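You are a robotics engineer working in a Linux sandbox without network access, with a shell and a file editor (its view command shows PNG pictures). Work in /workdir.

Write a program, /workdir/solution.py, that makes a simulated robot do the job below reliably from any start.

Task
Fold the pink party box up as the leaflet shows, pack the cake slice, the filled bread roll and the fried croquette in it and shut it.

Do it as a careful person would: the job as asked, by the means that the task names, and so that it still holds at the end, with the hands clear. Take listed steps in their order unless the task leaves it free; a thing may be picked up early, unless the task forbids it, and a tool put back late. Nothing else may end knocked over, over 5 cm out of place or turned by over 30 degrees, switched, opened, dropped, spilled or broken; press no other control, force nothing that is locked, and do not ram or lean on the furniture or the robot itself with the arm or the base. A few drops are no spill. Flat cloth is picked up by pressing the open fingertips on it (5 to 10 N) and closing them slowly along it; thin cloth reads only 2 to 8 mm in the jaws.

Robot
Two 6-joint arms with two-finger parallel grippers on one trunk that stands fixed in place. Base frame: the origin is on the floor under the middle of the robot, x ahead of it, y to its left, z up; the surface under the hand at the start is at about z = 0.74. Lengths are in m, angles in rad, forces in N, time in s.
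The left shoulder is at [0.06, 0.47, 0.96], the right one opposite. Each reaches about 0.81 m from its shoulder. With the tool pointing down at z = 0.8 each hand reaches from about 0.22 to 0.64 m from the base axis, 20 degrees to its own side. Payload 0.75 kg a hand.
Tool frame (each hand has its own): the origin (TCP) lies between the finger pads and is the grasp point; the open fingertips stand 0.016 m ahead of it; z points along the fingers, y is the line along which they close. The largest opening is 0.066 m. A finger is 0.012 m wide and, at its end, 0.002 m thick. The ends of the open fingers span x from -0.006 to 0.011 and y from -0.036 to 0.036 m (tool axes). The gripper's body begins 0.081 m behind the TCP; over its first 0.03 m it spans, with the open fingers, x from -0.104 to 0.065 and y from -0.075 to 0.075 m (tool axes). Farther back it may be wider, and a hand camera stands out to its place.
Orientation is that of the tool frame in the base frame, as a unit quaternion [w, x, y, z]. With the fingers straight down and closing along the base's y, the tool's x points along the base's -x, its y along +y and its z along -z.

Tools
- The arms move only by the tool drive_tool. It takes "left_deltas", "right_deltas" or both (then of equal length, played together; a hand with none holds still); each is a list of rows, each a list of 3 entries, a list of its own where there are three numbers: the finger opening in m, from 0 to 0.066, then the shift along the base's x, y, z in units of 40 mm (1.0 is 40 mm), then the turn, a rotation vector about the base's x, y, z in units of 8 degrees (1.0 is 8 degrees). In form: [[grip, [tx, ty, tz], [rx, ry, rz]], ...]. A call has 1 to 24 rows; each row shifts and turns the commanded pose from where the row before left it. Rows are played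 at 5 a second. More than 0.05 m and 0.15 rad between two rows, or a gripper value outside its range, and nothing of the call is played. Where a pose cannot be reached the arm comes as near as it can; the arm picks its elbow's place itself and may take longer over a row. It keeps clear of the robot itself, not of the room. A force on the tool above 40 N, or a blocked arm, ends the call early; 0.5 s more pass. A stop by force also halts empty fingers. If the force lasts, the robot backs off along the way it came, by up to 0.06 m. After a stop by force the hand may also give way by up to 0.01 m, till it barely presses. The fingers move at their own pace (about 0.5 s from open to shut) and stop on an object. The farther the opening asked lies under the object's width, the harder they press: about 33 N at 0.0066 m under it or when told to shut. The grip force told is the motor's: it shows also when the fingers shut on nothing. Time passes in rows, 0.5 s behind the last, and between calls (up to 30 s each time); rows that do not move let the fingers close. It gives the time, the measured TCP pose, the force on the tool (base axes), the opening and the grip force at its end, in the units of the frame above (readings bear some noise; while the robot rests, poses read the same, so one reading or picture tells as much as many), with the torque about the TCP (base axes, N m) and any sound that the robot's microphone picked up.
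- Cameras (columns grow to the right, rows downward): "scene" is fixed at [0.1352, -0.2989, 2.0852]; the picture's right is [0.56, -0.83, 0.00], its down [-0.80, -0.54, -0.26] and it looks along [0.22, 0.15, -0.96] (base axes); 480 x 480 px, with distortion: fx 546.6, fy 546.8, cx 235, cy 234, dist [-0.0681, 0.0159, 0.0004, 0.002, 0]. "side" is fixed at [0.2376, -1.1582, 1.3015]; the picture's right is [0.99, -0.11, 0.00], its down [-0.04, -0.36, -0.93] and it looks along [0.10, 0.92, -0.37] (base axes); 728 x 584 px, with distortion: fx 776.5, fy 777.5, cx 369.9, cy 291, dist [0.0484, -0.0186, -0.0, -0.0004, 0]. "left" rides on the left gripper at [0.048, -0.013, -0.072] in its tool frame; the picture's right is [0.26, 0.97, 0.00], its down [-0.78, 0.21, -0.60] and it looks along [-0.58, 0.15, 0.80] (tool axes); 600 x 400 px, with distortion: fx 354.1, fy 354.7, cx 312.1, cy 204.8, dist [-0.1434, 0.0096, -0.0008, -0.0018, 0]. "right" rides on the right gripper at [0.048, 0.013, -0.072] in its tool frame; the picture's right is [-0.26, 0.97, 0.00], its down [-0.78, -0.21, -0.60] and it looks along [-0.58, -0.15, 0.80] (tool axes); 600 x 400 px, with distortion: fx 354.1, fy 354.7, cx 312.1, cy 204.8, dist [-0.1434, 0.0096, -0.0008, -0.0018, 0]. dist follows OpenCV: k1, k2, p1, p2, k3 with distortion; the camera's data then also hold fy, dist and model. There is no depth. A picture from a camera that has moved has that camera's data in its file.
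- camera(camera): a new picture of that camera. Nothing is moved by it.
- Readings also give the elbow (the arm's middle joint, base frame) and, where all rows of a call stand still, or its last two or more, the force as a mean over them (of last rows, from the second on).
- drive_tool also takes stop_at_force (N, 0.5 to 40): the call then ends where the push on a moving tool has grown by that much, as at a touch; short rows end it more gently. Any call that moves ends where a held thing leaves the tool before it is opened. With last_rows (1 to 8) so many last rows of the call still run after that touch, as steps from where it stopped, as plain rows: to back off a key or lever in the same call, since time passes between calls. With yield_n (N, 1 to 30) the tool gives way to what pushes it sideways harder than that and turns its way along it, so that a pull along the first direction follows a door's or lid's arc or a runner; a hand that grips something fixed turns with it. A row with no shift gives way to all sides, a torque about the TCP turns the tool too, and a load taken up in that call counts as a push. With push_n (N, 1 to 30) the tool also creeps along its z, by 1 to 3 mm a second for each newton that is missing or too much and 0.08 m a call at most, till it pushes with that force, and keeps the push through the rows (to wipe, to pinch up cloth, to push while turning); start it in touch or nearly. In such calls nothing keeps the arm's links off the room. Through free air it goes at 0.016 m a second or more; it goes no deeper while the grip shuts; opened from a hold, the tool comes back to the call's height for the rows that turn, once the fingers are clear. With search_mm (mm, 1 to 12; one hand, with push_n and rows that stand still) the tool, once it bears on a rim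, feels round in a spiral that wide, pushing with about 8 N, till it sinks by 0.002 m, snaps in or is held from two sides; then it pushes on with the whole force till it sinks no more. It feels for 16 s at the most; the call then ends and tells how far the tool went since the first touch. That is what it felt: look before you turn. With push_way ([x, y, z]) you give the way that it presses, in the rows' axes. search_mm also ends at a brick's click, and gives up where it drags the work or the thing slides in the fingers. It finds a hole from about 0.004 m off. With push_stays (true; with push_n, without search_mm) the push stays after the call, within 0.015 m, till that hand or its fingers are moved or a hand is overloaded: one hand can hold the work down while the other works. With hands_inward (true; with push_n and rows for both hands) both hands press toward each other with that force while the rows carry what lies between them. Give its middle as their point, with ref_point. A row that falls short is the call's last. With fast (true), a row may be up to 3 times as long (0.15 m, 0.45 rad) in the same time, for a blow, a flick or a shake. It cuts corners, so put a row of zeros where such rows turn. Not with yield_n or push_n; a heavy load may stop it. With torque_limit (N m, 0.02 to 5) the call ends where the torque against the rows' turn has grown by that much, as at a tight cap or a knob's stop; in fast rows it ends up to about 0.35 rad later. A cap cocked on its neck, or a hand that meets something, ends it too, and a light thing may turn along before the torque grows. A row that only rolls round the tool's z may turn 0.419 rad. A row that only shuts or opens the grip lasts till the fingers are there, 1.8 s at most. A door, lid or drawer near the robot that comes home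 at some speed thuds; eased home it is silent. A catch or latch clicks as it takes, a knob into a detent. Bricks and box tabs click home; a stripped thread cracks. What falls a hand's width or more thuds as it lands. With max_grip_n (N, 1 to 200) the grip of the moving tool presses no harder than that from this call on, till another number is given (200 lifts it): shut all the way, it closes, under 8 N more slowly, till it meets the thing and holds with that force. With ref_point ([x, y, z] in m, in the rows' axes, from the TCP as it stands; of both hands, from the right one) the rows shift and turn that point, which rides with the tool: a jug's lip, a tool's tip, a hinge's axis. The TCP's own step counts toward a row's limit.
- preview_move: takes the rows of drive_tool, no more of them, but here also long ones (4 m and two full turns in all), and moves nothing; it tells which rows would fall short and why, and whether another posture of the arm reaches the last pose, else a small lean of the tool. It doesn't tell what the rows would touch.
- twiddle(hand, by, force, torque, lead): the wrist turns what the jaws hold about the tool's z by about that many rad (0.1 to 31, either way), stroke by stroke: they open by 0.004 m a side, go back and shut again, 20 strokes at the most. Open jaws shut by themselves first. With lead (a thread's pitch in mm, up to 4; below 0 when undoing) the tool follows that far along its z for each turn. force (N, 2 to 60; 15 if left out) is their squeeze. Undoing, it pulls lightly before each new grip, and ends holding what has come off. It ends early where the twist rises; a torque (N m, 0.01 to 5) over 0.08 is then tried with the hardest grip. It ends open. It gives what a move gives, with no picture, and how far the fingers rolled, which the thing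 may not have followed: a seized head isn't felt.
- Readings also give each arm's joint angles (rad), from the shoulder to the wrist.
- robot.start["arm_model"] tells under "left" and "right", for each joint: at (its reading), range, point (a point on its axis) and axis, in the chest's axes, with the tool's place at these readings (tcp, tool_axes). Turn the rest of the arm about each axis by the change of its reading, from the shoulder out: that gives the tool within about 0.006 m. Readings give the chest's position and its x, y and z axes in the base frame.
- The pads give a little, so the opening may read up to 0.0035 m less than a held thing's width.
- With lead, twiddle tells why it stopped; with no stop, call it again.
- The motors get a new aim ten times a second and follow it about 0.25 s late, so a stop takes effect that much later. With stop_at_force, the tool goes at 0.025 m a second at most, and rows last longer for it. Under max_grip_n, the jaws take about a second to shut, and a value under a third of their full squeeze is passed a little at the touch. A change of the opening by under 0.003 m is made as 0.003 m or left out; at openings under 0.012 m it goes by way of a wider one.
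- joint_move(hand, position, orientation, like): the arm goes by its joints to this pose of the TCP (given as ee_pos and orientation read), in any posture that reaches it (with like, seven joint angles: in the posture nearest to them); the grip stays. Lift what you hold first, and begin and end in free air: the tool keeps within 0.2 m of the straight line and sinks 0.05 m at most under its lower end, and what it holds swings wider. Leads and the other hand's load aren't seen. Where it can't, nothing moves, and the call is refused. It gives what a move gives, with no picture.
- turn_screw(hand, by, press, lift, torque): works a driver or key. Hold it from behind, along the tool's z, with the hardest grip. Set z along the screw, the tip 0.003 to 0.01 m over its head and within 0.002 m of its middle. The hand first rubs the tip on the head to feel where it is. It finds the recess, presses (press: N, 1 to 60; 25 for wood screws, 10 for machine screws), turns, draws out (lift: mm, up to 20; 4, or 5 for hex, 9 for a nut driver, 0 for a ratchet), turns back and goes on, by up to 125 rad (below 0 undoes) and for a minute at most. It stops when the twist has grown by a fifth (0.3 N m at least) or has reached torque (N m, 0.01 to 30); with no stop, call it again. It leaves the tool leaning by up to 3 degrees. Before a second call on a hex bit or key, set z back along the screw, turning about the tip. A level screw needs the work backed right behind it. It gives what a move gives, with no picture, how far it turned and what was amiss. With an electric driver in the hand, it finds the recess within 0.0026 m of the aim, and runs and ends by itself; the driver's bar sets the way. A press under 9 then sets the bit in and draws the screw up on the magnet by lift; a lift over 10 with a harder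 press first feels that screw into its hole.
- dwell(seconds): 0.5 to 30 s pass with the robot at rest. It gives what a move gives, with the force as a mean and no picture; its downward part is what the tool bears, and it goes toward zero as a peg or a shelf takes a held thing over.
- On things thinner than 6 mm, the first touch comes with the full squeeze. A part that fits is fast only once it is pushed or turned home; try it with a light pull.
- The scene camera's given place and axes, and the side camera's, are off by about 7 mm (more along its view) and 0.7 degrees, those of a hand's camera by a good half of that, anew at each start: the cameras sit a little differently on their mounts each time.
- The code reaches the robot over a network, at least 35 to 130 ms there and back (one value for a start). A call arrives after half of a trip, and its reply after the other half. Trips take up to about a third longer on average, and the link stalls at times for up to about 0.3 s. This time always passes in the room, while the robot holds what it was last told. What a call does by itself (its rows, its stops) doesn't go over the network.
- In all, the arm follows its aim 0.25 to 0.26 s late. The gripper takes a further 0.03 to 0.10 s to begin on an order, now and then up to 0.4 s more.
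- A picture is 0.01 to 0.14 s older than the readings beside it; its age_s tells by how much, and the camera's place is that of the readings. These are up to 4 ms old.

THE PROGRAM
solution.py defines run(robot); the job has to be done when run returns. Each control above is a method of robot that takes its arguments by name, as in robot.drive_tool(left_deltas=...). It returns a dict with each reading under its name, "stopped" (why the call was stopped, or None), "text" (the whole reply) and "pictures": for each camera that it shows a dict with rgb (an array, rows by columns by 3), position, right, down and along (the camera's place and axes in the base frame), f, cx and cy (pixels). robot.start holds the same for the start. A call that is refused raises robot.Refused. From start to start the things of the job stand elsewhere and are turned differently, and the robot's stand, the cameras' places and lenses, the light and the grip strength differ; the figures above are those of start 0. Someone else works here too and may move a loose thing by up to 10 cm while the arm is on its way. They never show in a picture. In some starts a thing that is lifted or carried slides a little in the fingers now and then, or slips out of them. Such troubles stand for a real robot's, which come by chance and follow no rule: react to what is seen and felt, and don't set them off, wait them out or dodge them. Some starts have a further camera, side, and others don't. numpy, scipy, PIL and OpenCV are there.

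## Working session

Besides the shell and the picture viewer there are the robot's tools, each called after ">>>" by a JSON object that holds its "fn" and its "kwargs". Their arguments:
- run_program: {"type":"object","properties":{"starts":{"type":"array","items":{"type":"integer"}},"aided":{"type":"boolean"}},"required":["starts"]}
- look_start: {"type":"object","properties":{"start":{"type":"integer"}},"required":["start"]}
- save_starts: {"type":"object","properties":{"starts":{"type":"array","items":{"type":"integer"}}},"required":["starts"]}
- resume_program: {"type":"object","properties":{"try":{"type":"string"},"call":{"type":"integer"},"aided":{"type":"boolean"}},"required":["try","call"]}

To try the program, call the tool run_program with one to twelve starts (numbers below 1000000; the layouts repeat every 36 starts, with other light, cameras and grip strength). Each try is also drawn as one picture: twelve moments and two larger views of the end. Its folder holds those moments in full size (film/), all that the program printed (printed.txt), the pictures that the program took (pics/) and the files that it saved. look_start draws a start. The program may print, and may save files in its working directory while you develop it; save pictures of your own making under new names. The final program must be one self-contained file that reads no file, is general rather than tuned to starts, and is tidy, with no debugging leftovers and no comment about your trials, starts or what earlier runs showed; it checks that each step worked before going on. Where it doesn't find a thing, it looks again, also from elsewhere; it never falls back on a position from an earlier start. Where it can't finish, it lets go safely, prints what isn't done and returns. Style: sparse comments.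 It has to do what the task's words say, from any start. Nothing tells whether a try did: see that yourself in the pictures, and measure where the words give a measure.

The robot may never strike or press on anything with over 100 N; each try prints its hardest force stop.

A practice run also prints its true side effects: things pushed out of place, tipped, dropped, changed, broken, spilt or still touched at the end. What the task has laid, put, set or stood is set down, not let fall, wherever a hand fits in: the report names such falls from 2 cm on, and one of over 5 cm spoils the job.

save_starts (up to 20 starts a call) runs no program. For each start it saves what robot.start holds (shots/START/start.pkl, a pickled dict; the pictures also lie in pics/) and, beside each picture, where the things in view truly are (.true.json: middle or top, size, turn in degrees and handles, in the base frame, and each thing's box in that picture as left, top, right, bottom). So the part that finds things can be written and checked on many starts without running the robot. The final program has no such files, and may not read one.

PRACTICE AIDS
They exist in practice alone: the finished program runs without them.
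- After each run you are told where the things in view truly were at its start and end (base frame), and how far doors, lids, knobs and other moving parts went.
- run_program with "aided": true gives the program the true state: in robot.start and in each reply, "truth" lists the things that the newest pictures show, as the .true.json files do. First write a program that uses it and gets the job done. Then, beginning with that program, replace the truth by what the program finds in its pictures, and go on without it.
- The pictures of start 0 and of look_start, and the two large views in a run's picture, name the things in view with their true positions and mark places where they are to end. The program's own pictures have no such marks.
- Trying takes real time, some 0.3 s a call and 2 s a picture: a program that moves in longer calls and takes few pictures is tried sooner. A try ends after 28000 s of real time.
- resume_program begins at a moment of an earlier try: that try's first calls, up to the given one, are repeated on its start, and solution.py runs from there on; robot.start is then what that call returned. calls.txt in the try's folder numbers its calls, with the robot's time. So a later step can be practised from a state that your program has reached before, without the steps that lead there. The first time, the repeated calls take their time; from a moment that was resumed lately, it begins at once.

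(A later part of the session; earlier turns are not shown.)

View /workdir/runs/117_start163/film.png

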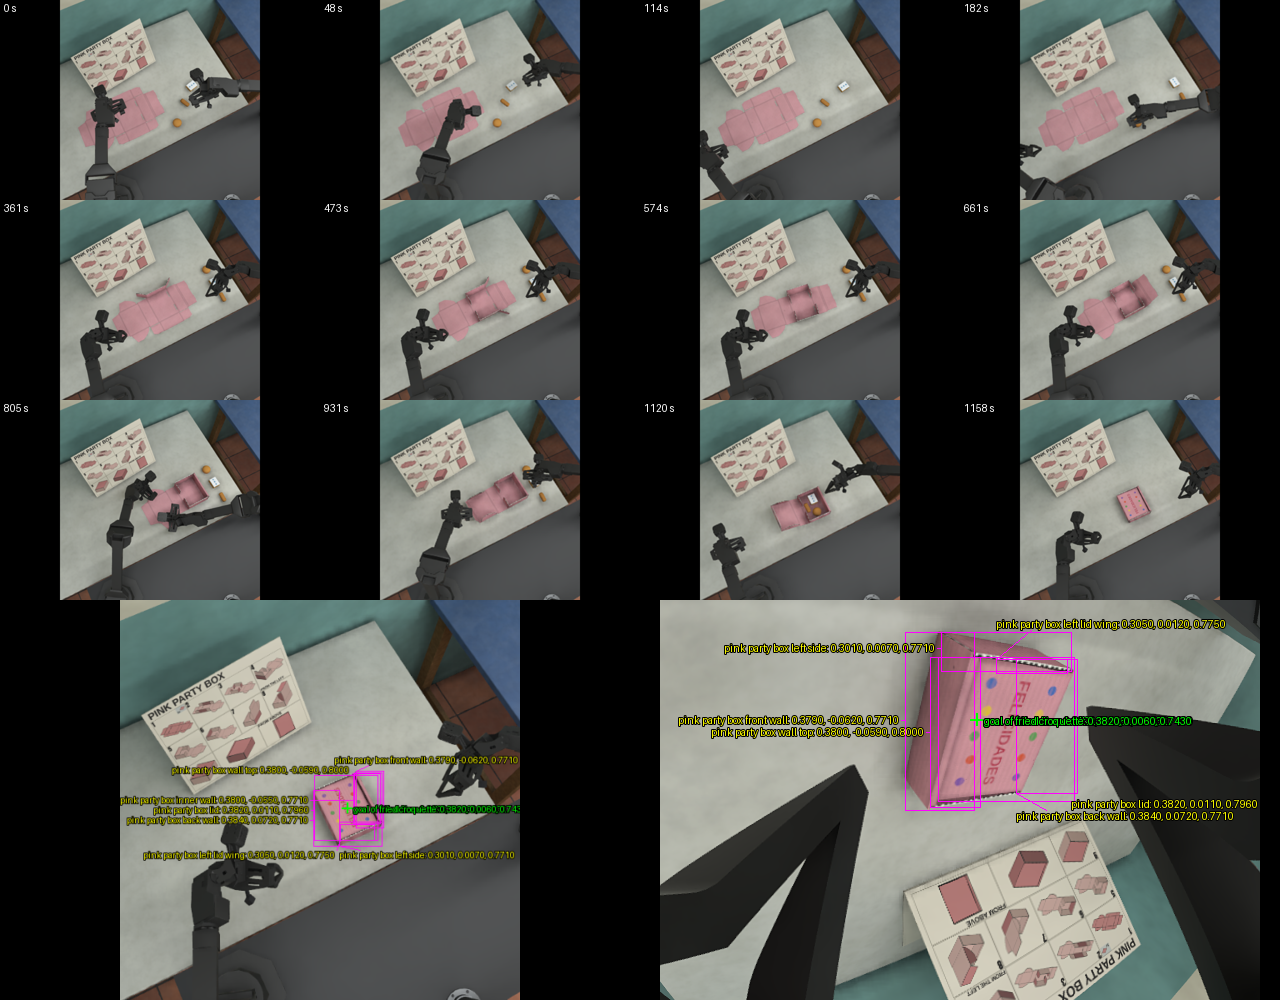

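```bash
cd /workdir && ls runs/117_start163 runs/117_start163/film && cat dev/see.py
```

```text
runs/117_start163:
calls.txt
film
film.png
pics
printed.txt
solution.py

runs/117_start163/film:
00_0s.png
01_48s.png
02_114s.png
03_182s.png
04_361s.png
05_473s.png
06_574s.png
07_661s.png
08_805s.png
09_931s.png
10_1120s.png
11_1158s.png
CREASES = list(PANELS)[1:]


def outline_samples(spacing=6):
    """Points along every panel's outline: its number, the point, and the way out of the panel there."""
    rows = []
    for number, (_, _, _, outline) in enumerate(PANELS.values()):
        corners = np.array(outline, float)
        sense = np.sign(cv2.contourArea(corners.astype(np.float32), True))
        for a, b in zip(corners, np.roll(corners, -1, 0)):
            n, (dx, dy) = int(np.linalg.norm(b - a) / spacing), unit(b - a)
            rows += [(number, *(a + (b - a) * (i + 0.5) / n), 0, dy * sense, -dx * sense, 0) for i in range(n)]
    rows = np.array(rows)
    return rows[:, 0].astype(int), rows[:, 1:4], rows[:, 4:]


PANEL_OF, EDGE_POINTS, EDGE_OUT = outline_samples()
EDGE_ALONG = np.cross(Z, EDGE_OUT)


def sample(image, pixels):
    pixels = pixels.astype(np.float32)
    return cv2.remap(image, pixels[..., 0], pixels[..., 1], cv2.INTER_LINEAR, borderMode=cv2.BORDER_REPLICATE)


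class Picture:
    def __init__(self, data, arm=None):
        self.name, self.arm = arm.name if arm else 'scene', arm
        self.rgb = cv2.GaussianBlur(data['rgb'].astype(np.float32), (0, 0), 0.7) + 4
        self.size = np.array(self.rgb.shape[1::-1])
        self.balance(np.ones(3))
        self.K = np.array([[data['f'], 0, data['cx']], [0, data.get('fy', data['f']), data['cy']], [0, 0, 1]])
        self.dist = np.array(data.get('dist', np.zeros(5)), float)
        self.mount = np.array(data['position']) * 1000, frame(np.array(data['along']), np.array(data['down']))
        if arm:
            self.q = arm.q - arm.offset
            p, R, _ = arm.kin.forward(self.q)
            self.mount = R.T @ (self.mount[0] - p), R.T @ self.mount[1]

    def balance(self, white):
        r, g, b = (self.rgb / white.astype(np.float32)).transpose(2, 0, 1)
        self.light = (r + g + b) / 3
        self.yellow = ((r + g) / 2 - b) / self.light
        self.pink = (r + 1.7 * b - 2.7 * g) / self.light - 0.6 * np.maximum(self.yellow - 0.15, 0)
        self.light /= np.percentile(self.light, 85)

    def bare(self, pixels):
        return self.shows(pixels) & (sample(self.light, pixels) > 0.55) & (np.abs(sample(self.yellow, pixels)) < 0.15)

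    def table_colour(self):
        _, pixels, seen = self.plan(0, (420, 50), (110, 500), 5)
        bright = seen & (sample(self.light, pixels) > 0.6) & (sample(self.yellow, pixels) < 0.45)
        pink = sample(self.pink, pixels)[bright]
        return np.median(sample(self.rgb, pixels)[bright][pink <= np.percentile(pink, 25)], 0)

    def place(self, error, offset=None):
        """Put the camera where it truly is, given the errors of its mount and of the arm's joints."""
        p, R = self.arm.kin.forward(self.q + offset)[:2] if self.arm else (np.zeros(3), np.eye(3))
        self.p, self.R = p + R @ (self.mount[0] + error[:3]), R @ turn(error[3:]) @ self.mount[1]

    def project(self, points):
        local = (points - self.p) @ self.R
        xy = local[..., :2] / np.maximum(local[..., 2:], 1)
        xy /= np.maximum(1, np.linalg.norm(xy, axis=-1, keepdims=True) / 1.5)
        x, y = xy[..., 0], xy[..., 1]
        k1, k2, p1, p2, k3 = self.dist
        r = x * x + y * y
        radial = 1 + r * (k1 + r * (k2 + r * k3))
        return np.stack([x * radial + 2 * p1 * x * y + p2 * (r + 2 * x * x),
                         y * radial + p1 * (r + 2 * y * y) + 2 * p2 * x * y], -1) * self.K[[0, 1], [0, 1]] + self.K[:2, 2]

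    def shows(self, pixels):
        return ((pixels > 4) & (pixels < self.size - 5)).all(-1)

    def plan(self, height, centre, half, step):
        """A level grid of points, with the pixels that show them and whether these lie in the picture."""
        axes = [c + np.arange(-h, h + 1e-3, step) for c, h in zip(centre, half)]
        grid = np.stack(np.meshgrid(*axes, [TABLE + height], indexing='ij'), -1)[:, :, 0]
        pixels = self.project(grid)
        return grid, pixels, self.shows(pixels)

    def edges(self, pixels, normals, reach):
        """How far out along each normal the card ends against the table, and whether it does so clearly."""
        steps = np.arange(-reach - 5, reach + 6)
        line = pixels[:, None] + normals[:, None] * steps[:, None]
        pink, light = sample(self.pink, line), sample(self.light, line)

        def part(values, *offsets):
            return np.mean([values[:, 5 + k:len(steps) - 5 + k] for k in offsets], 0)

        drop = part(pink, -3, -2, -1) - part(pink, 1, 2, 3)
        good = (drop > 0.17) & (part(pink, -3, -2) > 0.15) & (np.minimum(part(light, 3, 4), part(light, 5)) > 0.45)
        good &= self.shows(line[:, 5:-5])
        best = np.argmax(good * drop * (1 - 0.5 * np.abs(steps[5:-5]) / reach), 1)
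        slope = np.maximum(-np.diff(np.take_along_axis(pink, best[:, None] + np.arange(2, 9), 1)), 0) ** 2 + 1e-9
        return steps[5 + best] + slope @ np.arange(-2.5, 3) / slope.sum(1), good[np.arange(len(best)), best]


class Estimate:
    """The blank's pose and fold angles with the errors of the cameras and joints, in one Kalman filter."""
    BOX, FOLDS = np.arange(3), np.arange(3, 18)
    CAMERA = {'scene': np.arange(18, 24), 'left': np.arange(24, 30), 'right': np.arange(30, 36)}
    OFFSET = {'left': np.arange(36, 42), 'right': np.arange(42, 48)}
    DELTA = np.r_[np.full(18, 0.1), np.tile([0.1] * 3 + [1e-4] * 3, 3), np.full(12, 1e-4)]

    def __init__(self):
        self.x = np.zeros(48)
        self.P = np.diag(np.r_[500, 500, 90, [0.3] * 15, 7, 7, 12, [0.7 * D] * 3, ([3.5, 3.5, 6] + [0.4 * D] * 3) * 2,
                               np.array([1.5, 1, 1, 3.5, 2, 3] * 2) * D] ** 2)

    @property
    def box(self):
        return Pose(*self.x[self.BOX])

    @property
    def angles(self):
        return dict(zip(CREASES, self.x[self.FOLDS]))

    def put(self, index, values, spread):
        self.x[index] = values
        self.P[index], self.P[:, index] = 0, 0
        self.loosen(index, spread)

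    def loosen(self, index, spread):
        self.P[index, index] += np.square(spread)

    def fold(self, angles, spread=8):
        self.put(self.FOLDS[[CREASES.index(name) for name in angles]], list(angles.values()), spread)

    def place(self, picture, x=None):
        x = self.x if x is None else x
        picture.place(x[self.CAMERA[picture.name]], x[self.OFFSET[picture.name]] if picture.arm else None)
        return picture

    def frames(self, x):
        box = Pose(*x[self.BOX])
        R, t = map(np.array, zip(*panel_frames(dict(zip(CREASES, x[self.FOLDS]))).values()))
        return box.R @ R, t @ box.R.T + box.c

    def silhouette(self, picture, x):
        """The mask of the card's faces, and the outline samples on its rim: number, point, normal and pixels per mm."""
        R, t = self.frames(x)
        inside = np.einsum('ni,ni->n', R[:, :, 2], self.place(picture, x).p - t) > 1.5
        local, R, t = EDGE_POINTS + Z * 3 * inside[PANEL_OF, None], R[PANEL_OF], t[PANEL_OF]
        points = np.einsum('nij,nj->ni', R, local) + t
        pixels = picture.project(points)
        mask = np.zeros(picture.size[::-1], np.uint8)
        for number in range(len(PANELS)):
            cv2.fillPoly(mask, [np.round(pixels[PANEL_OF == number] * 8).astype(np.int32)], 1, shift=3)
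        out, along = (picture.project(points + np.einsum('nij,nj->ni', R, way)) - pixels for way in (EDGE_OUT, EDGE_ALONG))
        normals = along[:, ::-1] * [1, -1] / (np.linalg.norm(along, axis=1, keepdims=True) + 1e-9)
        normals *= np.sign(np.sum(normals * out, 1, keepdims=True))
        scale = picture.K[0, 0] / np.linalg.norm(points - picture.p, axis=1)
        steps = np.c_[-2 - scale, -4 - scale, 2 + 2 * scale, 3 + 4 * scale, 4 + 7 * scale]
        cover = sample(mask, pixels[:, None] + normals[:, None] * steps[..., None])
        rim = np.nonzero(picture.shows(pixels) & (cover == [1, 1, 0, 0, 0]).all(1))[0]
        return mask, rim, local[rim], normals[rim], scale[rim]

    def fit(self, picture):
        """Fit the card's rim to the picture, if it fits. Gives how many rim samples agree and how many don't."""
        x, prior, reach = self.x, np.linalg.inv(self.P), None
        active = np.r_[self.BOX, self.FOLDS, self.CAMERA[picture.name], self.OFFSET.get(picture.name, self.BOX[:0])]
        while reach is None or reach > 2:
            _, rim, local, normals, scale = self.silhouette(picture, x)
            if len(rim) < 8:
                return 0, 0

            def pixels(x):
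                R, t = self.frames(x)
                return self.place(picture, x).project(np.einsum('nij,nj->ni', R[PANEL_OF[rim]], local) + t[PANEL_OF[rim]])

            now, J = pixels(x), np.zeros((len(rim), len(x)))
            for i in active:
                J[:, i] = np.sum((pixels(x + np.eye(len(x))[i] * self.DELTA[i]) - now) * normals, 1) / self.DELTA[i]
            reach = reach * 0.6 if reach else min(4 + 2.5 * np.percentile(np.sum(J @ self.P * J, 1), 85) ** 0.5, 70)
            miss, found = picture.edges(now, normals, max(int(reach), 3))
            noise, rest = 0.4 + 0.5 * scale, miss
            for k in (3, 2, 1.5, 1, 1):
                weights = found / (3 * noise + reach / 3) ** 2 / (1 + (rest / (noise + reach / 4) / k) ** 2) ** 2
                P = np.linalg.inv(prior + J.T * weights @ J)
                new = self.x + P @ (J.T * weights) @ (miss + J @ (x - self.x))
                rest = miss - J @ (new - x)
            x = new
        across = pixels(x)[:, None] + normals[:, None] * np.outer(3 + 2 * noise, (-1, 1))[..., None]
        pink, light = sample(picture.pink, across).T, sample(picture.light, across).T
        agree = found & (np.abs(rest) < 2.5 * noise)
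        differ = ~agree & ((pink[0] < 0.12) & (light[0] > 0.62) | (pink[1] > 0.2) & (light[1] > 0.4))
        self.debug = pixels(x), agree, differ, (x - self.x) @ prior @ (x - self.x)  #DEV
        agree, differ, surprise = agree.sum(), differ.sum(), (x - self.x) @ prior @ (x - self.x)
        if agree < 12 + 1.5 * differ or surprise > 60:
            return 0, differ + agree * (surprise > 60)
        self.x, self.P = x, (P + P.T) / 2
        return agree, differ

    def measure(self, pictures, name):
        """Swing a panel to where its free edges lie on edges in the pictures, also against other card."""
        (_, point, out, _), number = PANELS[name], list(PANELS).index(name)
        free = (PANEL_OF == number) & ((EDGE_POINTS[:, :2] - point) @ out > 12)
        free &= (np.abs(EDGE_POINTS[:, 0]) > 90) | (name == 'flap')
        angles, box = np.arange(-60, 131, 3), self.box
        frames = [panel_frames({**self.angles, name: a})[name] for a in angles]
        points, ahead = (np.array([(EDGE_POINTS[free] + Z * 1.5 + way) @ R.T + t for R, t in frames]) @ box.R.T + box.c
                         for way in (0, EDGE_ALONG[free]))
        score = 0.05 * (np.abs(angles - self.angles[name]) < 20)
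        for picture in map(self.place, pictures):
            pixels = picture.project(points)
            along = picture.project(ahead) - pixels
            reach = 1 + 2 * picture.K[0, 0] / np.linalg.norm(points - picture.p, axis=2, keepdims=True)
            across = along[..., ::-1] * [1, -1] / (np.linalg.norm(along, axis=2, keepdims=True) + 1e-9) * reach
            light = np.array([sample(picture.light, pixels + across * k) for k in np.linspace(-1, 1, 7)])
            contrast = np.minimum(np.ptp(np.log(light), axis=0) / 0.18, 1) * (light.min(0) > 0.3) * picture.shows(pixels)
            score += contrast.mean(1) / len(pictures)
        best = angles[score > score.max() - 0.03].mean()
        self.scores[name] = round(best), round(score.max(), 2), round(score[np.abs(angles - best) > 20].max(), 2)  #DEV
        if score.max() > max(0.55, 0.12 + score[np.abs(angles - best) > 20].max()):
            self.fold({name: best}, 3)

    scores = {}  #DEV

    def search(self, picture, yaws):
        """The pose at which the card's shape best covers what is pink, found in a plan view at 4 mm a pixel."""
        grid, pixels, seen = self.place(picture).plan(3, (450, 100), (600, 800), 4)
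        votes = np.where(sample(picture.pink, pixels) > 0.17, 1.0, -1.0 * (sample(picture.light, pixels) > 0.6)) * seen
        i, j, found = 135, 200, []
        for yaw in yaws:
            mask = self.silhouette(picture, np.r_[grid[i, j, :2], yaw, self.x[3:]])[0]
            shape = sample(mask, pixels[i - 80:i + 81, j - 80:j + 81])
            score = cv2.matchTemplate(votes.astype(np.float32), shape.astype(np.float32), cv2.TM_CCORR) / shape.sum()
            found.append((score.max(), *grid[80:-80, 80:-80].reshape(-1, 3)[score.argmax(), :2], yaw))
        return max(found)


def blobs(mask, joined=None):
    count, labels = cv2.connectedComponents((mask if joined is None else joined).astype(np.uint8))
    return [mask & (labels == i) for i in range(1, count)]


def grown(mask, radius):
    return cv2.distanceTransform((~mask).astype(np.uint8), cv2.DIST_L2, 5) <= radius


def square(size):
    return np.ones((int(size), int(size)), np.uint8)


class Table:
    """The table's near and right edges and the leaflet that stands on it, from a scene picture."""

    def __init__(self, picture, blank):
        grid, pixels, seen = picture.plan(0, (550, 0), (400, 700), 4)
        x, y, top = grid[:, 0, 0], grid[0, :, 1], picture.bare(pixels)
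        self.near = x[(top[:, (y > -300) & (y < 400)].mean(1) < 0.25) & (x < 400)].max(initial=x[0])
        self.right = y[(top[(x > self.near + 20) & (x < 650)].mean(0) < 0.2) & (y < -250)].max(initial=y[0])
        prints = seen & (sample(picture.pink, pixels) > 0.15) & ~grown(sample(blank, pixels) > 0, 5)
        prints &= (grid[..., 0] > self.near + 200) & (grid[..., 1] > self.right + 40)
        prints = cv2.erode(prints.astype(np.uint8), square(3)) > 0
        if prints.sum() < 100:
            raise Trouble('the leaflet is not in view')
        hull = ConvexHull(grid[max(blobs(prints, grown(prints, 11)), key=np.sum)][:, :2])
        nx, ny, _ = hull.equations[np.argmax(-hull.equations[:, 0] * np.ptp(hull.points[hull.simplices, 1], axis=1))]
        self.faces = np.array([(nx, ny), (-ny, nx), (ny, -nx)])
        self.bounds = (hull.points @ self.faces.T).max(0) + (24, 45, 30)

    def widen(self, picture):
        """Follow the top to the right in a further picture, since it may run out of the scene camera's view."""
        grid, pixels, _ = picture.plan(0, (480, self.right - 80), (160, 80), 4)
        top = picture.bare(pixels) & (np.abs(sample(picture.pink, pixels)) < 0.15)
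        self.right = grid[0, top.mean(0) < 0.2, 1].max(initial=self.right - 160)

    def room(self, points):
        """How far these points stay from the leaflet, which leans back and reaches beyond its drawings."""
        return (points[:, :2] @ self.faces.T - self.bounds + (points[:, 2:] - TABLE) * (0.5, 0, 0)).max(1).min()


class Food:
    # length, width, height and corner radius
    SIZES = {'cake slice': (54, 42, 28, 1), 'bread roll': (51, 51, 28, 25), 'croquette': (58, 24, 21, 9)}

    def __init__(self, kind, centre, axis):
        self.kind, self.centre, self.axis = kind, np.r_[centre[:2], TABLE], axis
        self.length, self.width, self.height, corner = self.SIZES[kind]
        half = np.array([self.length, self.width]) / 2
        flat = np.stack(np.meshgrid(*np.linspace(-half, half, 9).T), -1).reshape(-1, 2)
        core = np.clip(flat, corner - half, half - corner)
        flat = core + (flat - core) / np.maximum(np.linalg.norm(flat - core, axis=1, keepdims=True) / corner, 1)
        self.points = self.centre + flat @ [axis, np.cross(Z, axis)] + Z * (self.height - min(corner, 6))

    def inside(self, box):
        return (np.abs((self.centre - box.c) @ box.R) < (80, 62, 1)).all()

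    def carried(self, box, other):
        return Food(self.kind, box.carried(other, self.centre), other.R @ box.R.T @ self.axis)

    def gap(self, points):
        return np.linalg.norm(self.points[:, None, :2] - points[:, :2], axis=2).min(initial=999)


def patch_shape(points, smear=np.zeros(3)):
    """A patch's middle, long axis, length and width, less the smear of its height in a slanted view."""
    values, vectors = np.linalg.eigh((np.cov(points.T) - np.outer(smear, smear) / 16)[:2, :2])
    return points.mean(0), np.r_[vectors[:, 1], 0], *(4 * np.sqrt(np.maximum(values[::-1], 1)))


def find_cake(picture, table, *window):
    """By the row of three blue dots on its icing."""
    grid, pixels, seen = picture.plan(30, *window)
    step, turns = window[-1], np.array([rot(Z, a) for a in range(0, 180, 6)])
    blue = np.where(sample(picture.light, pixels) > 0.5, -sample(picture.yellow, pixels), -1).astype(np.float32)
    seen &= (grid[..., 0] > table.near) & (grid[..., 1] > table.right)
    spots = np.argwhere(seen & (blue > 0.04) & (cv2.morphologyEx(blue, cv2.MORPH_TOPHAT, square(16 / step)) > 0.02))[:30000]
    if not len(spots):
        return []
    pattern = np.array([(x, y, 0) for y in (0, -12, 12) for x in (-15, 0, 15)]) @ turns.transpose(0, 2, 1)
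    values = sample(blue, (spots[:, None] + pattern[..., :2].reshape(-1, 2) / step)[..., ::-1]).reshape(-1, len(turns), 9)
    score = (values[..., :3].min(2) - np.maximum(values[..., 3:].max(2), 0)) * (values.min(2) > -0.3)
    spot, way = np.unravel_index(score.argmax(), score.shape)
    if score.max() < 0.025:
        return []
    near = (np.abs((grid - grid[tuple(spots[spot])]) @ turns[way])[..., :2] < (24, 11)).all(2)
    dots = near & (blue > values[spot, way, :3].min() - score.max() / 2)
    return [Food('cake slice', *patch_shape(grid[dots])[:2])]


def find_foods(picture, table, centre=(480, -30), half=(300, 600), step=2):
    """The foods in view; the roll and the croquette show as a round and a long orange patch."""
    cake = find_cake(picture, table, centre, half, step)
    grid, pixels, seen = picture.plan(14, centre, half, step)
    seen &= (grid[..., 0] > table.near) & (grid[..., 1] > table.right)
    mask = seen & (sample(picture.yellow, pixels) > 0.45) & (sample(picture.light, pixels) > 0.25)
    foods = list(cake)
    for patch in blobs(cv2.morphologyEx(mask.astype(np.uint8), cv2.MORPH_OPEN, square(10 / step)) > 0):
        ray = grid[patch].mean(0) - picture.p
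        middle, axis, length, width = patch_shape(grid[patch], 24 * ray / ray[2])
        if 42 < length < 75 and width > 17 and all(f.gap(middle[None]) > 10 for f in cake):
            foods.append(Food('bread roll', middle, X) if width > 38 else Food('croquette', middle, axis))
    return foods
```

>>> {"fn": "run_program", "kwargs": {"starts": [168,169,170,171,172,173,174,175,176,177,178,179]}}

```text
start 168: the program ran to its end; ended at 1130 s after 517 calls; force stops 0; side effects: none; picture: runs/118_start168/film.png
truly, at the start (base frame, m): pink party box middle [0.474, 0.079, 0.741], turned -16.0 degrees; cake slice middle [0.419, -0.181, 0.754], turned -52.0 degrees; pink party box inside top [0.474, 0.081, 0.743], turned -16.0 degrees; filled bread roll middle [0.566, -0.198, 0.754], turned 11.0 degrees; fried croquette middle [0.304, -0.164, 0.75], turned -139.0 degrees; pink party box left front ear middle [0.342, 0.021, 0.741], turned to -0.0 degrees (shut 90.0, open 0.0); pink party box left side middle [0.368, 0.11, 0.741], turned to -0.0 degrees (shut 90.0, open 0.0); pink party box inner wall middle [0.429, -0.075, 0.741], turned to -0.0 degrees (shut 90.0, open 0.0); pink party box left back ear middle [0.394, 0.199, 0.741], turned to 0.0 degrees (shut 90.0, open 0.0); pink party box wall top middle [0.438, -0.044, 0.741], turned to -0.0 degrees (shut 90.0, open 0.0); pink party box front wall middle [0.447, -0.013, 0.741], turned to -0.0 degrees (shut 90.0, open 0.0); pink party box right front ear middle [0.554, -0.041, 0.741], turned to -0.0 degrees (shut 90.0, open 0.0); pink party box back wall middle [0.501, 0.171, 0.741], turned to -0.0 degrees (shut 90.0, open 0.0); pink party box left lid wing middle [0.433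, 0.288, 0.741], turned to 0.0 degrees (shut 90.0, open 0.0); pink party box right side middle [0.58, 0.048, 0.741], turned to -0.0 degrees (shut 90.0, open 0.0); pink party box lid middle [0.526, 0.258, 0.741], turned to -0.0 degrees (shut 90.0, open 0.0)
truly, at the end (base frame, m): pink party box middle [0.387, 0.009, 0.741], turned -1.0 degrees; cake slice middle [0.416, 0.001, 0.757], turned -1.0 degrees; pink party box inside top [0.387, 0.011, 0.743], turned -1.0 degrees; filled bread roll middle [0.348, 0.01, 0.757], turned 14.0 degrees; fried croquette middle [0.396, 0.048, 0.753], turned 180.0 degrees; pink party box wall top middle [0.386, -0.054, 0.799], turned to 93.9 degrees (shut 90.0, open 0.0); pink party box left front ear middle [0.335, -0.054, 0.77], turned to 89.6 degrees (shut 90.0, open 0.0); pink party box front wall middle [0.386, -0.058, 0.771], turned to 89.5 degrees (shut 90.0, open 0.0); pink party box inner wall middle [0.387, -0.051, 0.77], turned to 85.4 degrees (shut 90.0, open 0.0); pink party box lid flap middle [0.387, -0.046, 0.768], turned to 84.8 degrees (shut 90.0, open 0.0); pink party box left side middle [0.306, 0.01, 0.771], turned to 90.6 degrees (shut 90.0, open 0.0); pink party box left lid wing middle [0.311, 0.015, 0.775], turned to 91.8 degrees (shut 90.0, open 0.0); pink party box lid middle [0.388, 0.016, 0.796], turned to 95.0 degrees (shut 90.0, open 0.0); pink party box right front ear middle [0.438, -0.055, 0.77], turned to 89.6 degrees (shut 90.0, open 0.0); pink party box left back ear middle [0.337, 0.073, 0.77], turned to 90.1 degrees (shut 90.0, open 0.0); pink party box back wall middle [0.388, 0.077, 0.771], turned to 88.0 degrees (shut 90.0, open 0.0)
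truly, parts that move: pink party box left front ear turns from 90 (shut) to 0 (open) degrees: -0 at the start, -77.6 to 156.9 on the way, 89.6 at the end; pink party box left side turns from 90 (shut) to 0 (open) degrees: -0 at the start, -0 to 160.9 on the way, 90.6 at the end; pink party box inner wall turns from 90 (shut) to 0 (open) degrees: -0 at the start, -0 to 110 on the way, 85.4 at the end; pink party box left back ear turns from 90 (shut) to 0 (open) degrees: 0 at the start, -77.6 to 169.3 on the way, 90.1 at the end; pink party box wall top turns from 90 (shut) to 0 (open) degrees: -0 at the start, -0 to 96.8 on the way, 93.9 at the end; pink party box front wall turns from 90 (shut) to 0 (open) degrees: -0 at the start, -0 to 90.5 on the way, 89.5 at the end; pink party box right front ear turns from 90 (shut) to 0 (open) degrees: -0 at the start, -77.1 to 154.8 on the way, 89.6 at the end; pink party box back wall turns from 90 (shut) to 0 (open) degrees: -0 at the start, -0.4 to 90.6 on the way, 88 at the end
trying again: the bread roll is not where it should be

start 169: the program ran to its end; ended at 1236 s after 562 calls; force stops 0; side effects: none; picture: runs/118_start169/film.png
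truly, at the start (base frame, m): pink party box middle [0.433, 0.354, 0.741], turned 8.0 degrees; cake slice middle [0.477, -0.02, 0.754], turned 1.0 degrees; pink party box inside top [0.433, 0.356, 0.743], turned 8.0 degrees; filled bread roll middle [0.484, -0.132, 0.754], turned -93.0 degrees; fried croquette middle [0.607, -0.107, 0.75], turned -111.0 degrees; pink party box left front ear middle [0.337, 0.247, 0.741], turned to -0.0 degrees (shut 90.0, open 0.0); pink party box left side middle [0.324, 0.338, 0.741], turned to -0.0 degrees (shut 90.0, open 0.0); pink party box front wall middle [0.447, 0.259, 0.741], turned to -0.0 degrees (shut 90.0, open 0.0); pink party box wall top middle [0.452, 0.227, 0.741], turned to -0.0 degrees (shut 90.0, open 0.0); pink party box inner wall middle [0.456, 0.196, 0.741], turned to -0.0 degrees (shut 90.0, open 0.0); pink party box left back ear middle [0.311, 0.43, 0.741], turned to 0.0 degrees (shut 90.0, open 0.0); pink party box right front ear middle [0.556, 0.278, 0.741], turned to -0.0 degrees (shut 90.0, open 0.0); pink party box back wall middle [0.42, 0.449, 0.741], turned to -0.0 degrees (shut 90.0, open 0.0); pink party box right side middle [0.543, 0.37, 0.741], turned to -0.0 degrees (shut 90.0, open 0.0); pink party box left lid wing middle [0.309, 0.528, 0.741], turned to 0.0 degrees (shut 90.0, open 0.0); pink party box right back ear middle [0.529, 0.462, 0.741], turned to 0.0 degrees (shut 90.0, open 0.0)
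truly, at the end (base frame, m): pink party box middle [0.379, -0.006, 0.741], turned 0.0 degrees; cake slice middle [0.405, -0.015, 0.757], turned 0.0 degrees; pink party box inside top [0.379, -0.004, 0.743], turned 0.0 degrees; filled bread roll middle [0.338, -0.006, 0.757], turned -94.0 degrees; fried croquette middle [0.387, 0.035, 0.753], turned 0.0 degrees; pink party box wall top middle [0.379, -0.069, 0.799], turned to 93.2 degrees (shut 90.0, open 0.0); pink party box left front ear middle [0.327, -0.069, 0.77], turned to 89.6 degrees (shut 90.0, open 0.0); pink party box front wall middle [0.379, -0.072, 0.771], turned to 89.5 degrees (shut 90.0, open 0.0); pink party box inner wall middle [0.379, -0.065, 0.77], turned to 86.1 degrees (shut 90.0, open 0.0); pink party box lid flap middle [0.379, -0.061, 0.768], turned to 84.8 degrees (shut 90.0, open 0.0); pink party box left side middle [0.298, -0.005, 0.771], turned to 90.4 degrees (shut 90.0, open 0.0); pink party box left lid wing middle [0.303, 0.0, 0.775], turned to 90.9 degrees (shut 90.0, open 0.0); pink party box lid middle [0.379, 0.001, 0.796], turned to 95.0 degrees (shut 90.0, open 0.0); pink party box right front ear middle [0.431, -0.069, 0.77], turned to 89.6 degrees (shut 90.0, open 0.0); pink party box left back ear middle [0.328, 0.058, 0.77], turned to 89.5 degrees (shut 90.0, open 0.0); pink party box back wall middle [0.379, 0.062, 0.771], turned to 88.0 degrees (shut 90.0, open 0.0)
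truly, parts that move: pink party box left front ear turns from 90 (shut) to 0 (open) degrees: -0 at the start, -77.9 to 156.6 on the way, 89.6 at the end; pink party box left side turns from 90 (shut) to 0 (open) degrees: -0 at the start, -0 to 161 on the way, 90.4 at the end; pink party box front wall turns from 90 (shut) to 0 (open) degrees: -0 at the start, -0 to 90.6 on the way, 89.5 at the end; pink party box wall top turns from 90 (shut) to 0 (open) degrees: -0 at the start, -0 to 97.2 on the way, 93.2 at the end; pink party box inner wall turns from 90 (shut) to 0 (open) degrees: -0 at the start, -0 to 111.7 on the way, 86.1 at the end; pink party box left back ear turns from 90 (shut) to 0 (open) degrees: 0 at the start, -77.9 to 169.9 on the way, 89.5 at the end; pink party box right front ear turns from 90 (shut) to 0 (open) degrees: -0 at the start, -77.7 to 154.9 on the way, 89.6 at the end; pink party box back wall turns from 90 (shut) to 0 (open) degrees: -0 at the start, -0.3 to 90.5 on the way, 88 at the end
trying again: stopped in row 6 (right hand): the held thing left the tool; the commanded pose is now the measured one
trying again: the cake slice has moved

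start 170: the program ran to its end; ended at 1179 s after 492 calls; force stops 0; side effects: none; picture: runs/118_start170/film.png
truly, at the start (base frame, m): pink party box middle [0.308, 0.177, 0.741], turned 16.0 degrees; cake slice middle [0.483, -0.268, 0.754], turned 105.0 degrees; pink party box inside top [0.307, 0.179, 0.743], turned 16.0 degrees; filled bread roll middle [0.394, -0.119, 0.754], turned -125.0 degrees; fried croquette middle [0.503, -0.088, 0.75], turned -21.0 degrees; pink party box inner wall middle [0.351, 0.023, 0.741], turned to -0.0 degrees (shut 90.0, open 0.0); pink party box front wall middle [0.334, 0.085, 0.741], turned to -0.0 degrees (shut 90.0, open 0.0); pink party box wall top middle [0.342, 0.054, 0.741], turned to -0.0 degrees (shut 90.0, open 0.0); pink party box right front ear middle [0.439, 0.117, 0.741], turned to -0.0 degrees (shut 90.0, open 0.0); pink party box right side middle [0.414, 0.207, 0.741], turned to -0.0 degrees (shut 90.0, open 0.0); pink party box left front ear middle [0.226, 0.058, 0.741], turned to -0.0 degrees (shut 90.0, open 0.0); pink party box left side middle [0.201, 0.147, 0.741], turned to -0.0 degrees (shut 90.0, open 0.0); pink party box back wall middle [0.282, 0.269, 0.741], turned to -0.0 degrees (shut 90.0, open 0.0); pink party box right back ear middle [0.39, 0.296, 0.741], turned to 0.0 degrees (shut 90.0, open 0.0); pink party box left back ear middle [0.177, 0.237, 0.741], turned to 0.0 degrees (shut 90.0, open 0.0); pink party box lid middle [0.258, 0.357, 0.741], turned to -0.0 degrees (shut 90.0, open 0.0)
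truly, at the end (base frame, m): pink party box middle [0.385, 0.01, 0.741], turned 0.0 degrees; cake slice middle [0.414, 0.004, 0.757], turned -180.0 degrees; pink party box inside top [0.385, 0.012, 0.743], turned 0.0 degrees; filled bread roll middle [0.347, 0.007, 0.757], turned -128.0 degrees; fried croquette middle [0.39, 0.048, 0.753], turned 2.0 degrees; pink party box wall top middle [0.385, -0.054, 0.799], turned to 92.0 degrees (shut 90.0, open 0.0); pink party box left front ear middle [0.333, -0.053, 0.77], turned to 89.6 degrees (shut 90.0, open 0.0); pink party box front wall middle [0.385, -0.057, 0.771], turned to 89.5 degrees (shut 90.0, open 0.0); pink party box inner wall middle [0.385, -0.05, 0.771], turned to 87.3 degrees (shut 90.0, open 0.0); pink party box lid flap middle [0.385, -0.045, 0.768], turned to 84.8 degrees (shut 90.0, open 0.0); pink party box left side middle [0.304, 0.01, 0.771], turned to 90.5 degrees (shut 90.0, open 0.0); pink party box left lid wing middle [0.309, 0.015, 0.775], turned to 92.3 degrees (shut 90.0, open 0.0); pink party box right front ear middle [0.437, -0.054, 0.77], turned to 89.6 degrees (shut 90.0, open 0.0); pink party box lid middle [0.385, 0.017, 0.796], turned to 95.0 degrees (shut 90.0, open 0.0); pink party box left back ear middle [0.334, 0.074, 0.77], turned to 89.5 degrees (shut 90.0, open 0.0); pink party box back wall middle [0.385, 0.078, 0.771], turned to 88.0 degrees (shut 90.0, open 0.0)
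truly, parts that move: pink party box inner wall turns from 90 (shut) to 0 (open) degrees: -0 at the start, -0 to 104.9 on the way, 87.3 at the end; pink party box front wall turns from 90 (shut) to 0 (open) degrees: -0 at the start, -0 to 90.6 on the way, 89.5 at the end; pink party box wall top turns from 90 (shut) to 0 (open) degrees: -0 at the start, -0 to 97.7 on the way, 92 at the end; pink party box right front ear turns from 90 (shut) to 0 (open) degrees: -0 at the start, -75.6 to 156.3 on the way, 89.6 at the end; pink party box right side turns from 90 (shut) to 0 (open) degrees: -0 at the start, -0 to 160.3 on the way, 90.4 at the end; pink party box left front ear turns from 90 (shut) to 0 (open) degrees: -0 at the start, -77.7 to 158.2 on the way, 89.6 at the end; pink party box left side turns from 90 (shut) to 0 (open) degrees: -0 at the start, -0 to 160.9 on the way, 90.5 at the end; pink party box back wall turns from 90 (shut) to 0 (open) degrees: -0 at the start, -0.9 to 90.5 on the way, 88 at the end

start 171: the program ran to its end; ended at 1303 s after 605 calls; force stops 0; side effects: none; picture: runs/118_start171/film.png
truly, at the start (base frame, m): pink party box middle [0.48, 0.304, 0.741], turned -168.0 degrees; cake slice middle [0.511, -0.099, 0.754], turned 135.0 degrees; pink party box inside top [0.481, 0.302, 0.743], turned -168.0 degrees; filled bread roll middle [0.516, -0.189, 0.754], turned -157.0 degrees; fried croquette middle [0.597, -0.166, 0.75], turned 48.0 degrees; pink party box right back ear middle [0.392, 0.19, 0.741], turned to 0.0 degrees (shut 90.0, open 0.0); pink party box right side middle [0.372, 0.281, 0.741], turned to -0.0 degrees (shut 90.0, open 0.0); pink party box right lid wing middle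 [0.424, 0.098, 0.741], turned to 0.0 degrees (shut 90.0, open 0.0); pink party box back wall middle [0.501, 0.21, 0.741], turned to -0.0 degrees (shut 90.0, open 0.0); pink party box lid middle [0.52, 0.122, 0.741], turned to -0.0 degrees (shut 90.0, open 0.0); pink party box right front ear middle [0.353, 0.371, 0.741], turned to -0.0 degrees (shut 90.0, open 0.0); pink party box lid flap middle [0.538, 0.038, 0.741], turned to -0.0 degrees (shut 90.0, open 0.0); pink party box front wall middle [0.46, 0.397, 0.741], turned to -0.0 degrees (shut 90.0, open 0.0); pink party box left back ear middle [0.608, 0.236, 0.741], turned to 0.0 degrees (shut 90.0, open 0.0); pink party box wall top middle [0.453, 0.429, 0.741], turned to -0.0 degrees (shut 90.0, open 0.0); pink party box left lid wing middle [0.616, 0.139, 0.741], turned to 0.0 degrees (shut 90.0, open 0.0)
truly, at the end (base frame, m): pink party box middle [0.388, 0.006, 0.741], turned -1.0 degrees; cake slice middle [0.413, -0.003, 0.757], turned 179.0 degrees; pink party box inside top [0.388, 0.008, 0.743], turned -1.0 degrees; filled bread roll middle [0.344, 0.006, 0.757], turned 140.0 degrees; fried croquette middle [0.39, 0.043, 0.753], turned 180.0 degrees; pink party box wall top middle [0.387, -0.057, 0.8], turned to 89.9 degrees (shut 90.0, open 0.0); pink party box left front ear middle [0.335, -0.056, 0.77], turned to 89.6 degrees (shut 90.0, open 0.0); pink party box front wall middle [0.387, -0.061, 0.771], turned to 89.5 degrees (shut 90.0, open 0.0); pink party box inner wall middle [0.387, -0.053, 0.771], turned to 89.4 degrees (shut 90.0, open 0.0); pink party box lid flap middle [0.387, -0.049, 0.768], turned to 84.8 degrees (shut 90.0, open 0.0); pink party box left side middle [0.306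, 0.007, 0.771], turned to 90.4 degrees (shut 90.0, open 0.0); pink party box left lid wing middle [0.311, 0.012, 0.775], turned to 90.7 degrees (shut 90.0, open 0.0); pink party box right front ear middle [0.439, -0.058, 0.77], turned to 89.6 degrees (shut 90.0, open 0.0); pink party box lid middle [0.388, 0.013, 0.796], turned to 95.0 degrees (shut 90.0, open 0.0); pink party box left back ear middle [0.336, 0.07, 0.77], turned to 89.5 degrees (shut 90.0, open 0.0); pink party box back wall middle [0.388, 0.074, 0.771], turned to 88.0 degrees (shut 90.0, open 0.0)
truly, parts that move: pink party box right back ear turns from 90 (shut) to 0 (open) degrees: 0 at the start, -77.5 to 167.4 on the way, 89.5 at the end; pink party box right side turns from 90 (shut) to 0 (open) degrees: -0 at the start, -0 to 160.9 on the way, 90.6 at the end; pink party box right lid wing turns from 90 (shut) to 0 (open) degrees: 0 at the start, 0 to 172 on the way, 100 at the end; pink party box back wall turns from 90 (shut) to 0 (open) degrees: -0 at the start, -0.4 to 90.5 on the way, 88 at the end; pink party box lid turns from 90 (shut) to 0 (open) degrees: -0 at the start, -0.2 to 95.1 on the way, 95 at the end; pink party box right front ear turns from 90 (shut) to 0 (open) degrees: -0 at the start, -77.6 to 155.2 on the way, 89.6 at the end; pink party box lid flap turns from 90 (shut) to 0 (open) degrees: -0 at the start, -0 to 122.9 on the way, 84.8 at the end; pink party box front wall turns from 90 (shut) to 0 (open) degrees: -0 at the start, -0 to 90.5 on the way, 89.5 at the end

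start 172: the program ran to its end; ended at 1147 s after 493 calls; force stops 0; side effects: none; picture: runs/118_start172/film.png
truly, at the start (base frame, m): pink party box middle [0.444, 0.129, 0.741], turned 26.0 degrees; cake slice middle [0.441, -0.206, 0.754], turned -91.0 degrees; pink party box inside top [0.443, 0.13, 0.743], turned 26.0 degrees; filled bread roll middle [0.598, -0.184, 0.754], turned 137.0 degrees; fried croquette middle [0.448, -0.141, 0.75], turned 1.0 degrees; pink party box left side middle [0.345, 0.08, 0.741], turned to -0.0 degrees (shut 90.0, open 0.0); pink party box left back ear middle [0.304, 0.163, 0.741], turned to 0.0 degrees (shut 90.0, open 0.0); pink party box back wall middle [0.402, 0.215, 0.741], turned to -0.0 degrees (shut 90.0, open 0.0); pink party box left front ear middle [0.385, -0.003, 0.741], turned to -0.0 degrees (shut 90.0, open 0.0); pink party box left lid wing middle [0.273, 0.256, 0.741], turned to 0.0 degrees (shut 90.0, open 0.0); pink party box front wall middle [0.486, 0.042, 0.741], turned to -0.0 degrees (shut 90.0, open 0.0); pink party box lid middle [0.363, 0.296, 0.741], turned to -0.0 degrees (shut 90.0, open 0.0); pink party box wall top middle [0.5, 0.013, 0.741], turned to -0.0 degrees (shut 90.0, open 0.0); pink party box inner wall middle [0.514, -0.015, 0.741], turned to -0.0 degrees (shut 90.0, open 0.0); pink party box right side middle [0.544, 0.177, 0.741], turned to -0.0 degrees (shut 90.0, open 0.0); pink party box right back ear middle [0.503, 0.26, 0.741], turned to 0.0 degrees (shut 90.0, open 0.0)
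truly, at the end (base frame, m): pink party box middle [0.385, -0.001, 0.741], turned -2.0 degrees; cake slice middle [0.417, -0.013, 0.757], turned 178.0 degrees; pink party box inside top [0.385, 0.001, 0.743], turned -2.0 degrees; filled bread roll middle [0.347, -0.001, 0.757], turned 91.0 degrees; fried croquette middle [0.389, 0.038, 0.753], turned 1.0 degrees; pink party box wall top middle [0.383, -0.064, 0.8], turned to 84.6 degrees (shut 90.0, open 0.0); pink party box left front ear middle [0.331, -0.063, 0.771], turned to 89.6 degrees (shut 90.0, open 0.0); pink party box front wall middle [0.383, -0.068, 0.771], turned to 89.5 degrees (shut 90.0, open 0.0); pink party box inner wall middle [0.383, -0.061, 0.771], turned to 94.7 degrees (shut 90.0, open 0.0); pink party box lid flap middle [0.384, -0.056, 0.768], turned to 84.8 degrees (shut 90.0, open 0.0); pink party box left side middle [0.304, 0.002, 0.771], turned to 89.8 degrees (shut 90.0, open 0.0); pink party box left lid wing middle [0.309, 0.007, 0.775], turned to 91.1 degrees (shut 90.0, open 0.0); pink party box right front ear middle [0.435, -0.066, 0.77], turned to 89.6 degrees (shut 90.0, open 0.0); pink party box lid middle [0.385, 0.006, 0.796], turned to 95.0 degrees (shut 90.0, open 0.0); pink party box left back ear middle [0.335, 0.064, 0.771], turned to 89.6 degrees (shut 90.0, open 0.0); pink party box back wall middle [0.387, 0.067, 0.771], turned to 88.0 degrees (shut 90.0, open 0.0)
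truly, parts that move: pink party box left side turns from 90 (shut) to 0 (open) degrees: -0 at the start, -0 to 161.1 on the way, 89.8 at the end; pink party box left back ear turns from 90 (shut) to 0 (open) degrees: 0 at the start, -78.2 to 167.8 on the way, 89.6 at the end; pink party box back wall turns from 90 (shut) to 0 (open) degrees: -0 at the start, -0.9 to 90.5 on the way, 88 at the end; pink party box left front ear turns from 90 (shut) to 0 (open) degrees: -0 at the start, -78.2 to 157 on the way, 89.6 at the end; pink party box left lid wing turns from 90 (shut) to 0 (open) degrees: 0 at the start, 0 to 172 on the way, 91.1 at the end; pink party box front wall turns from 90 (shut) to 0 (open) degrees: -0 at the start, -0 to 90.5 on the way, 89.5 at the end; pink party box lid turns from 90 (shut) to 0 (open) degrees: -0 at the start, -0.4 to 95 on the way, 95 at the end; pink party box wall top turns from 90 (shut) to 0 (open) degrees: -0 at the start, -0 to 96.6 on the way, 84.6 at the end

start 173: the program ran to its end; ended at 1294 s after 614 calls; force stops 0; side effects: none; picture: runs/118_start173/film.png
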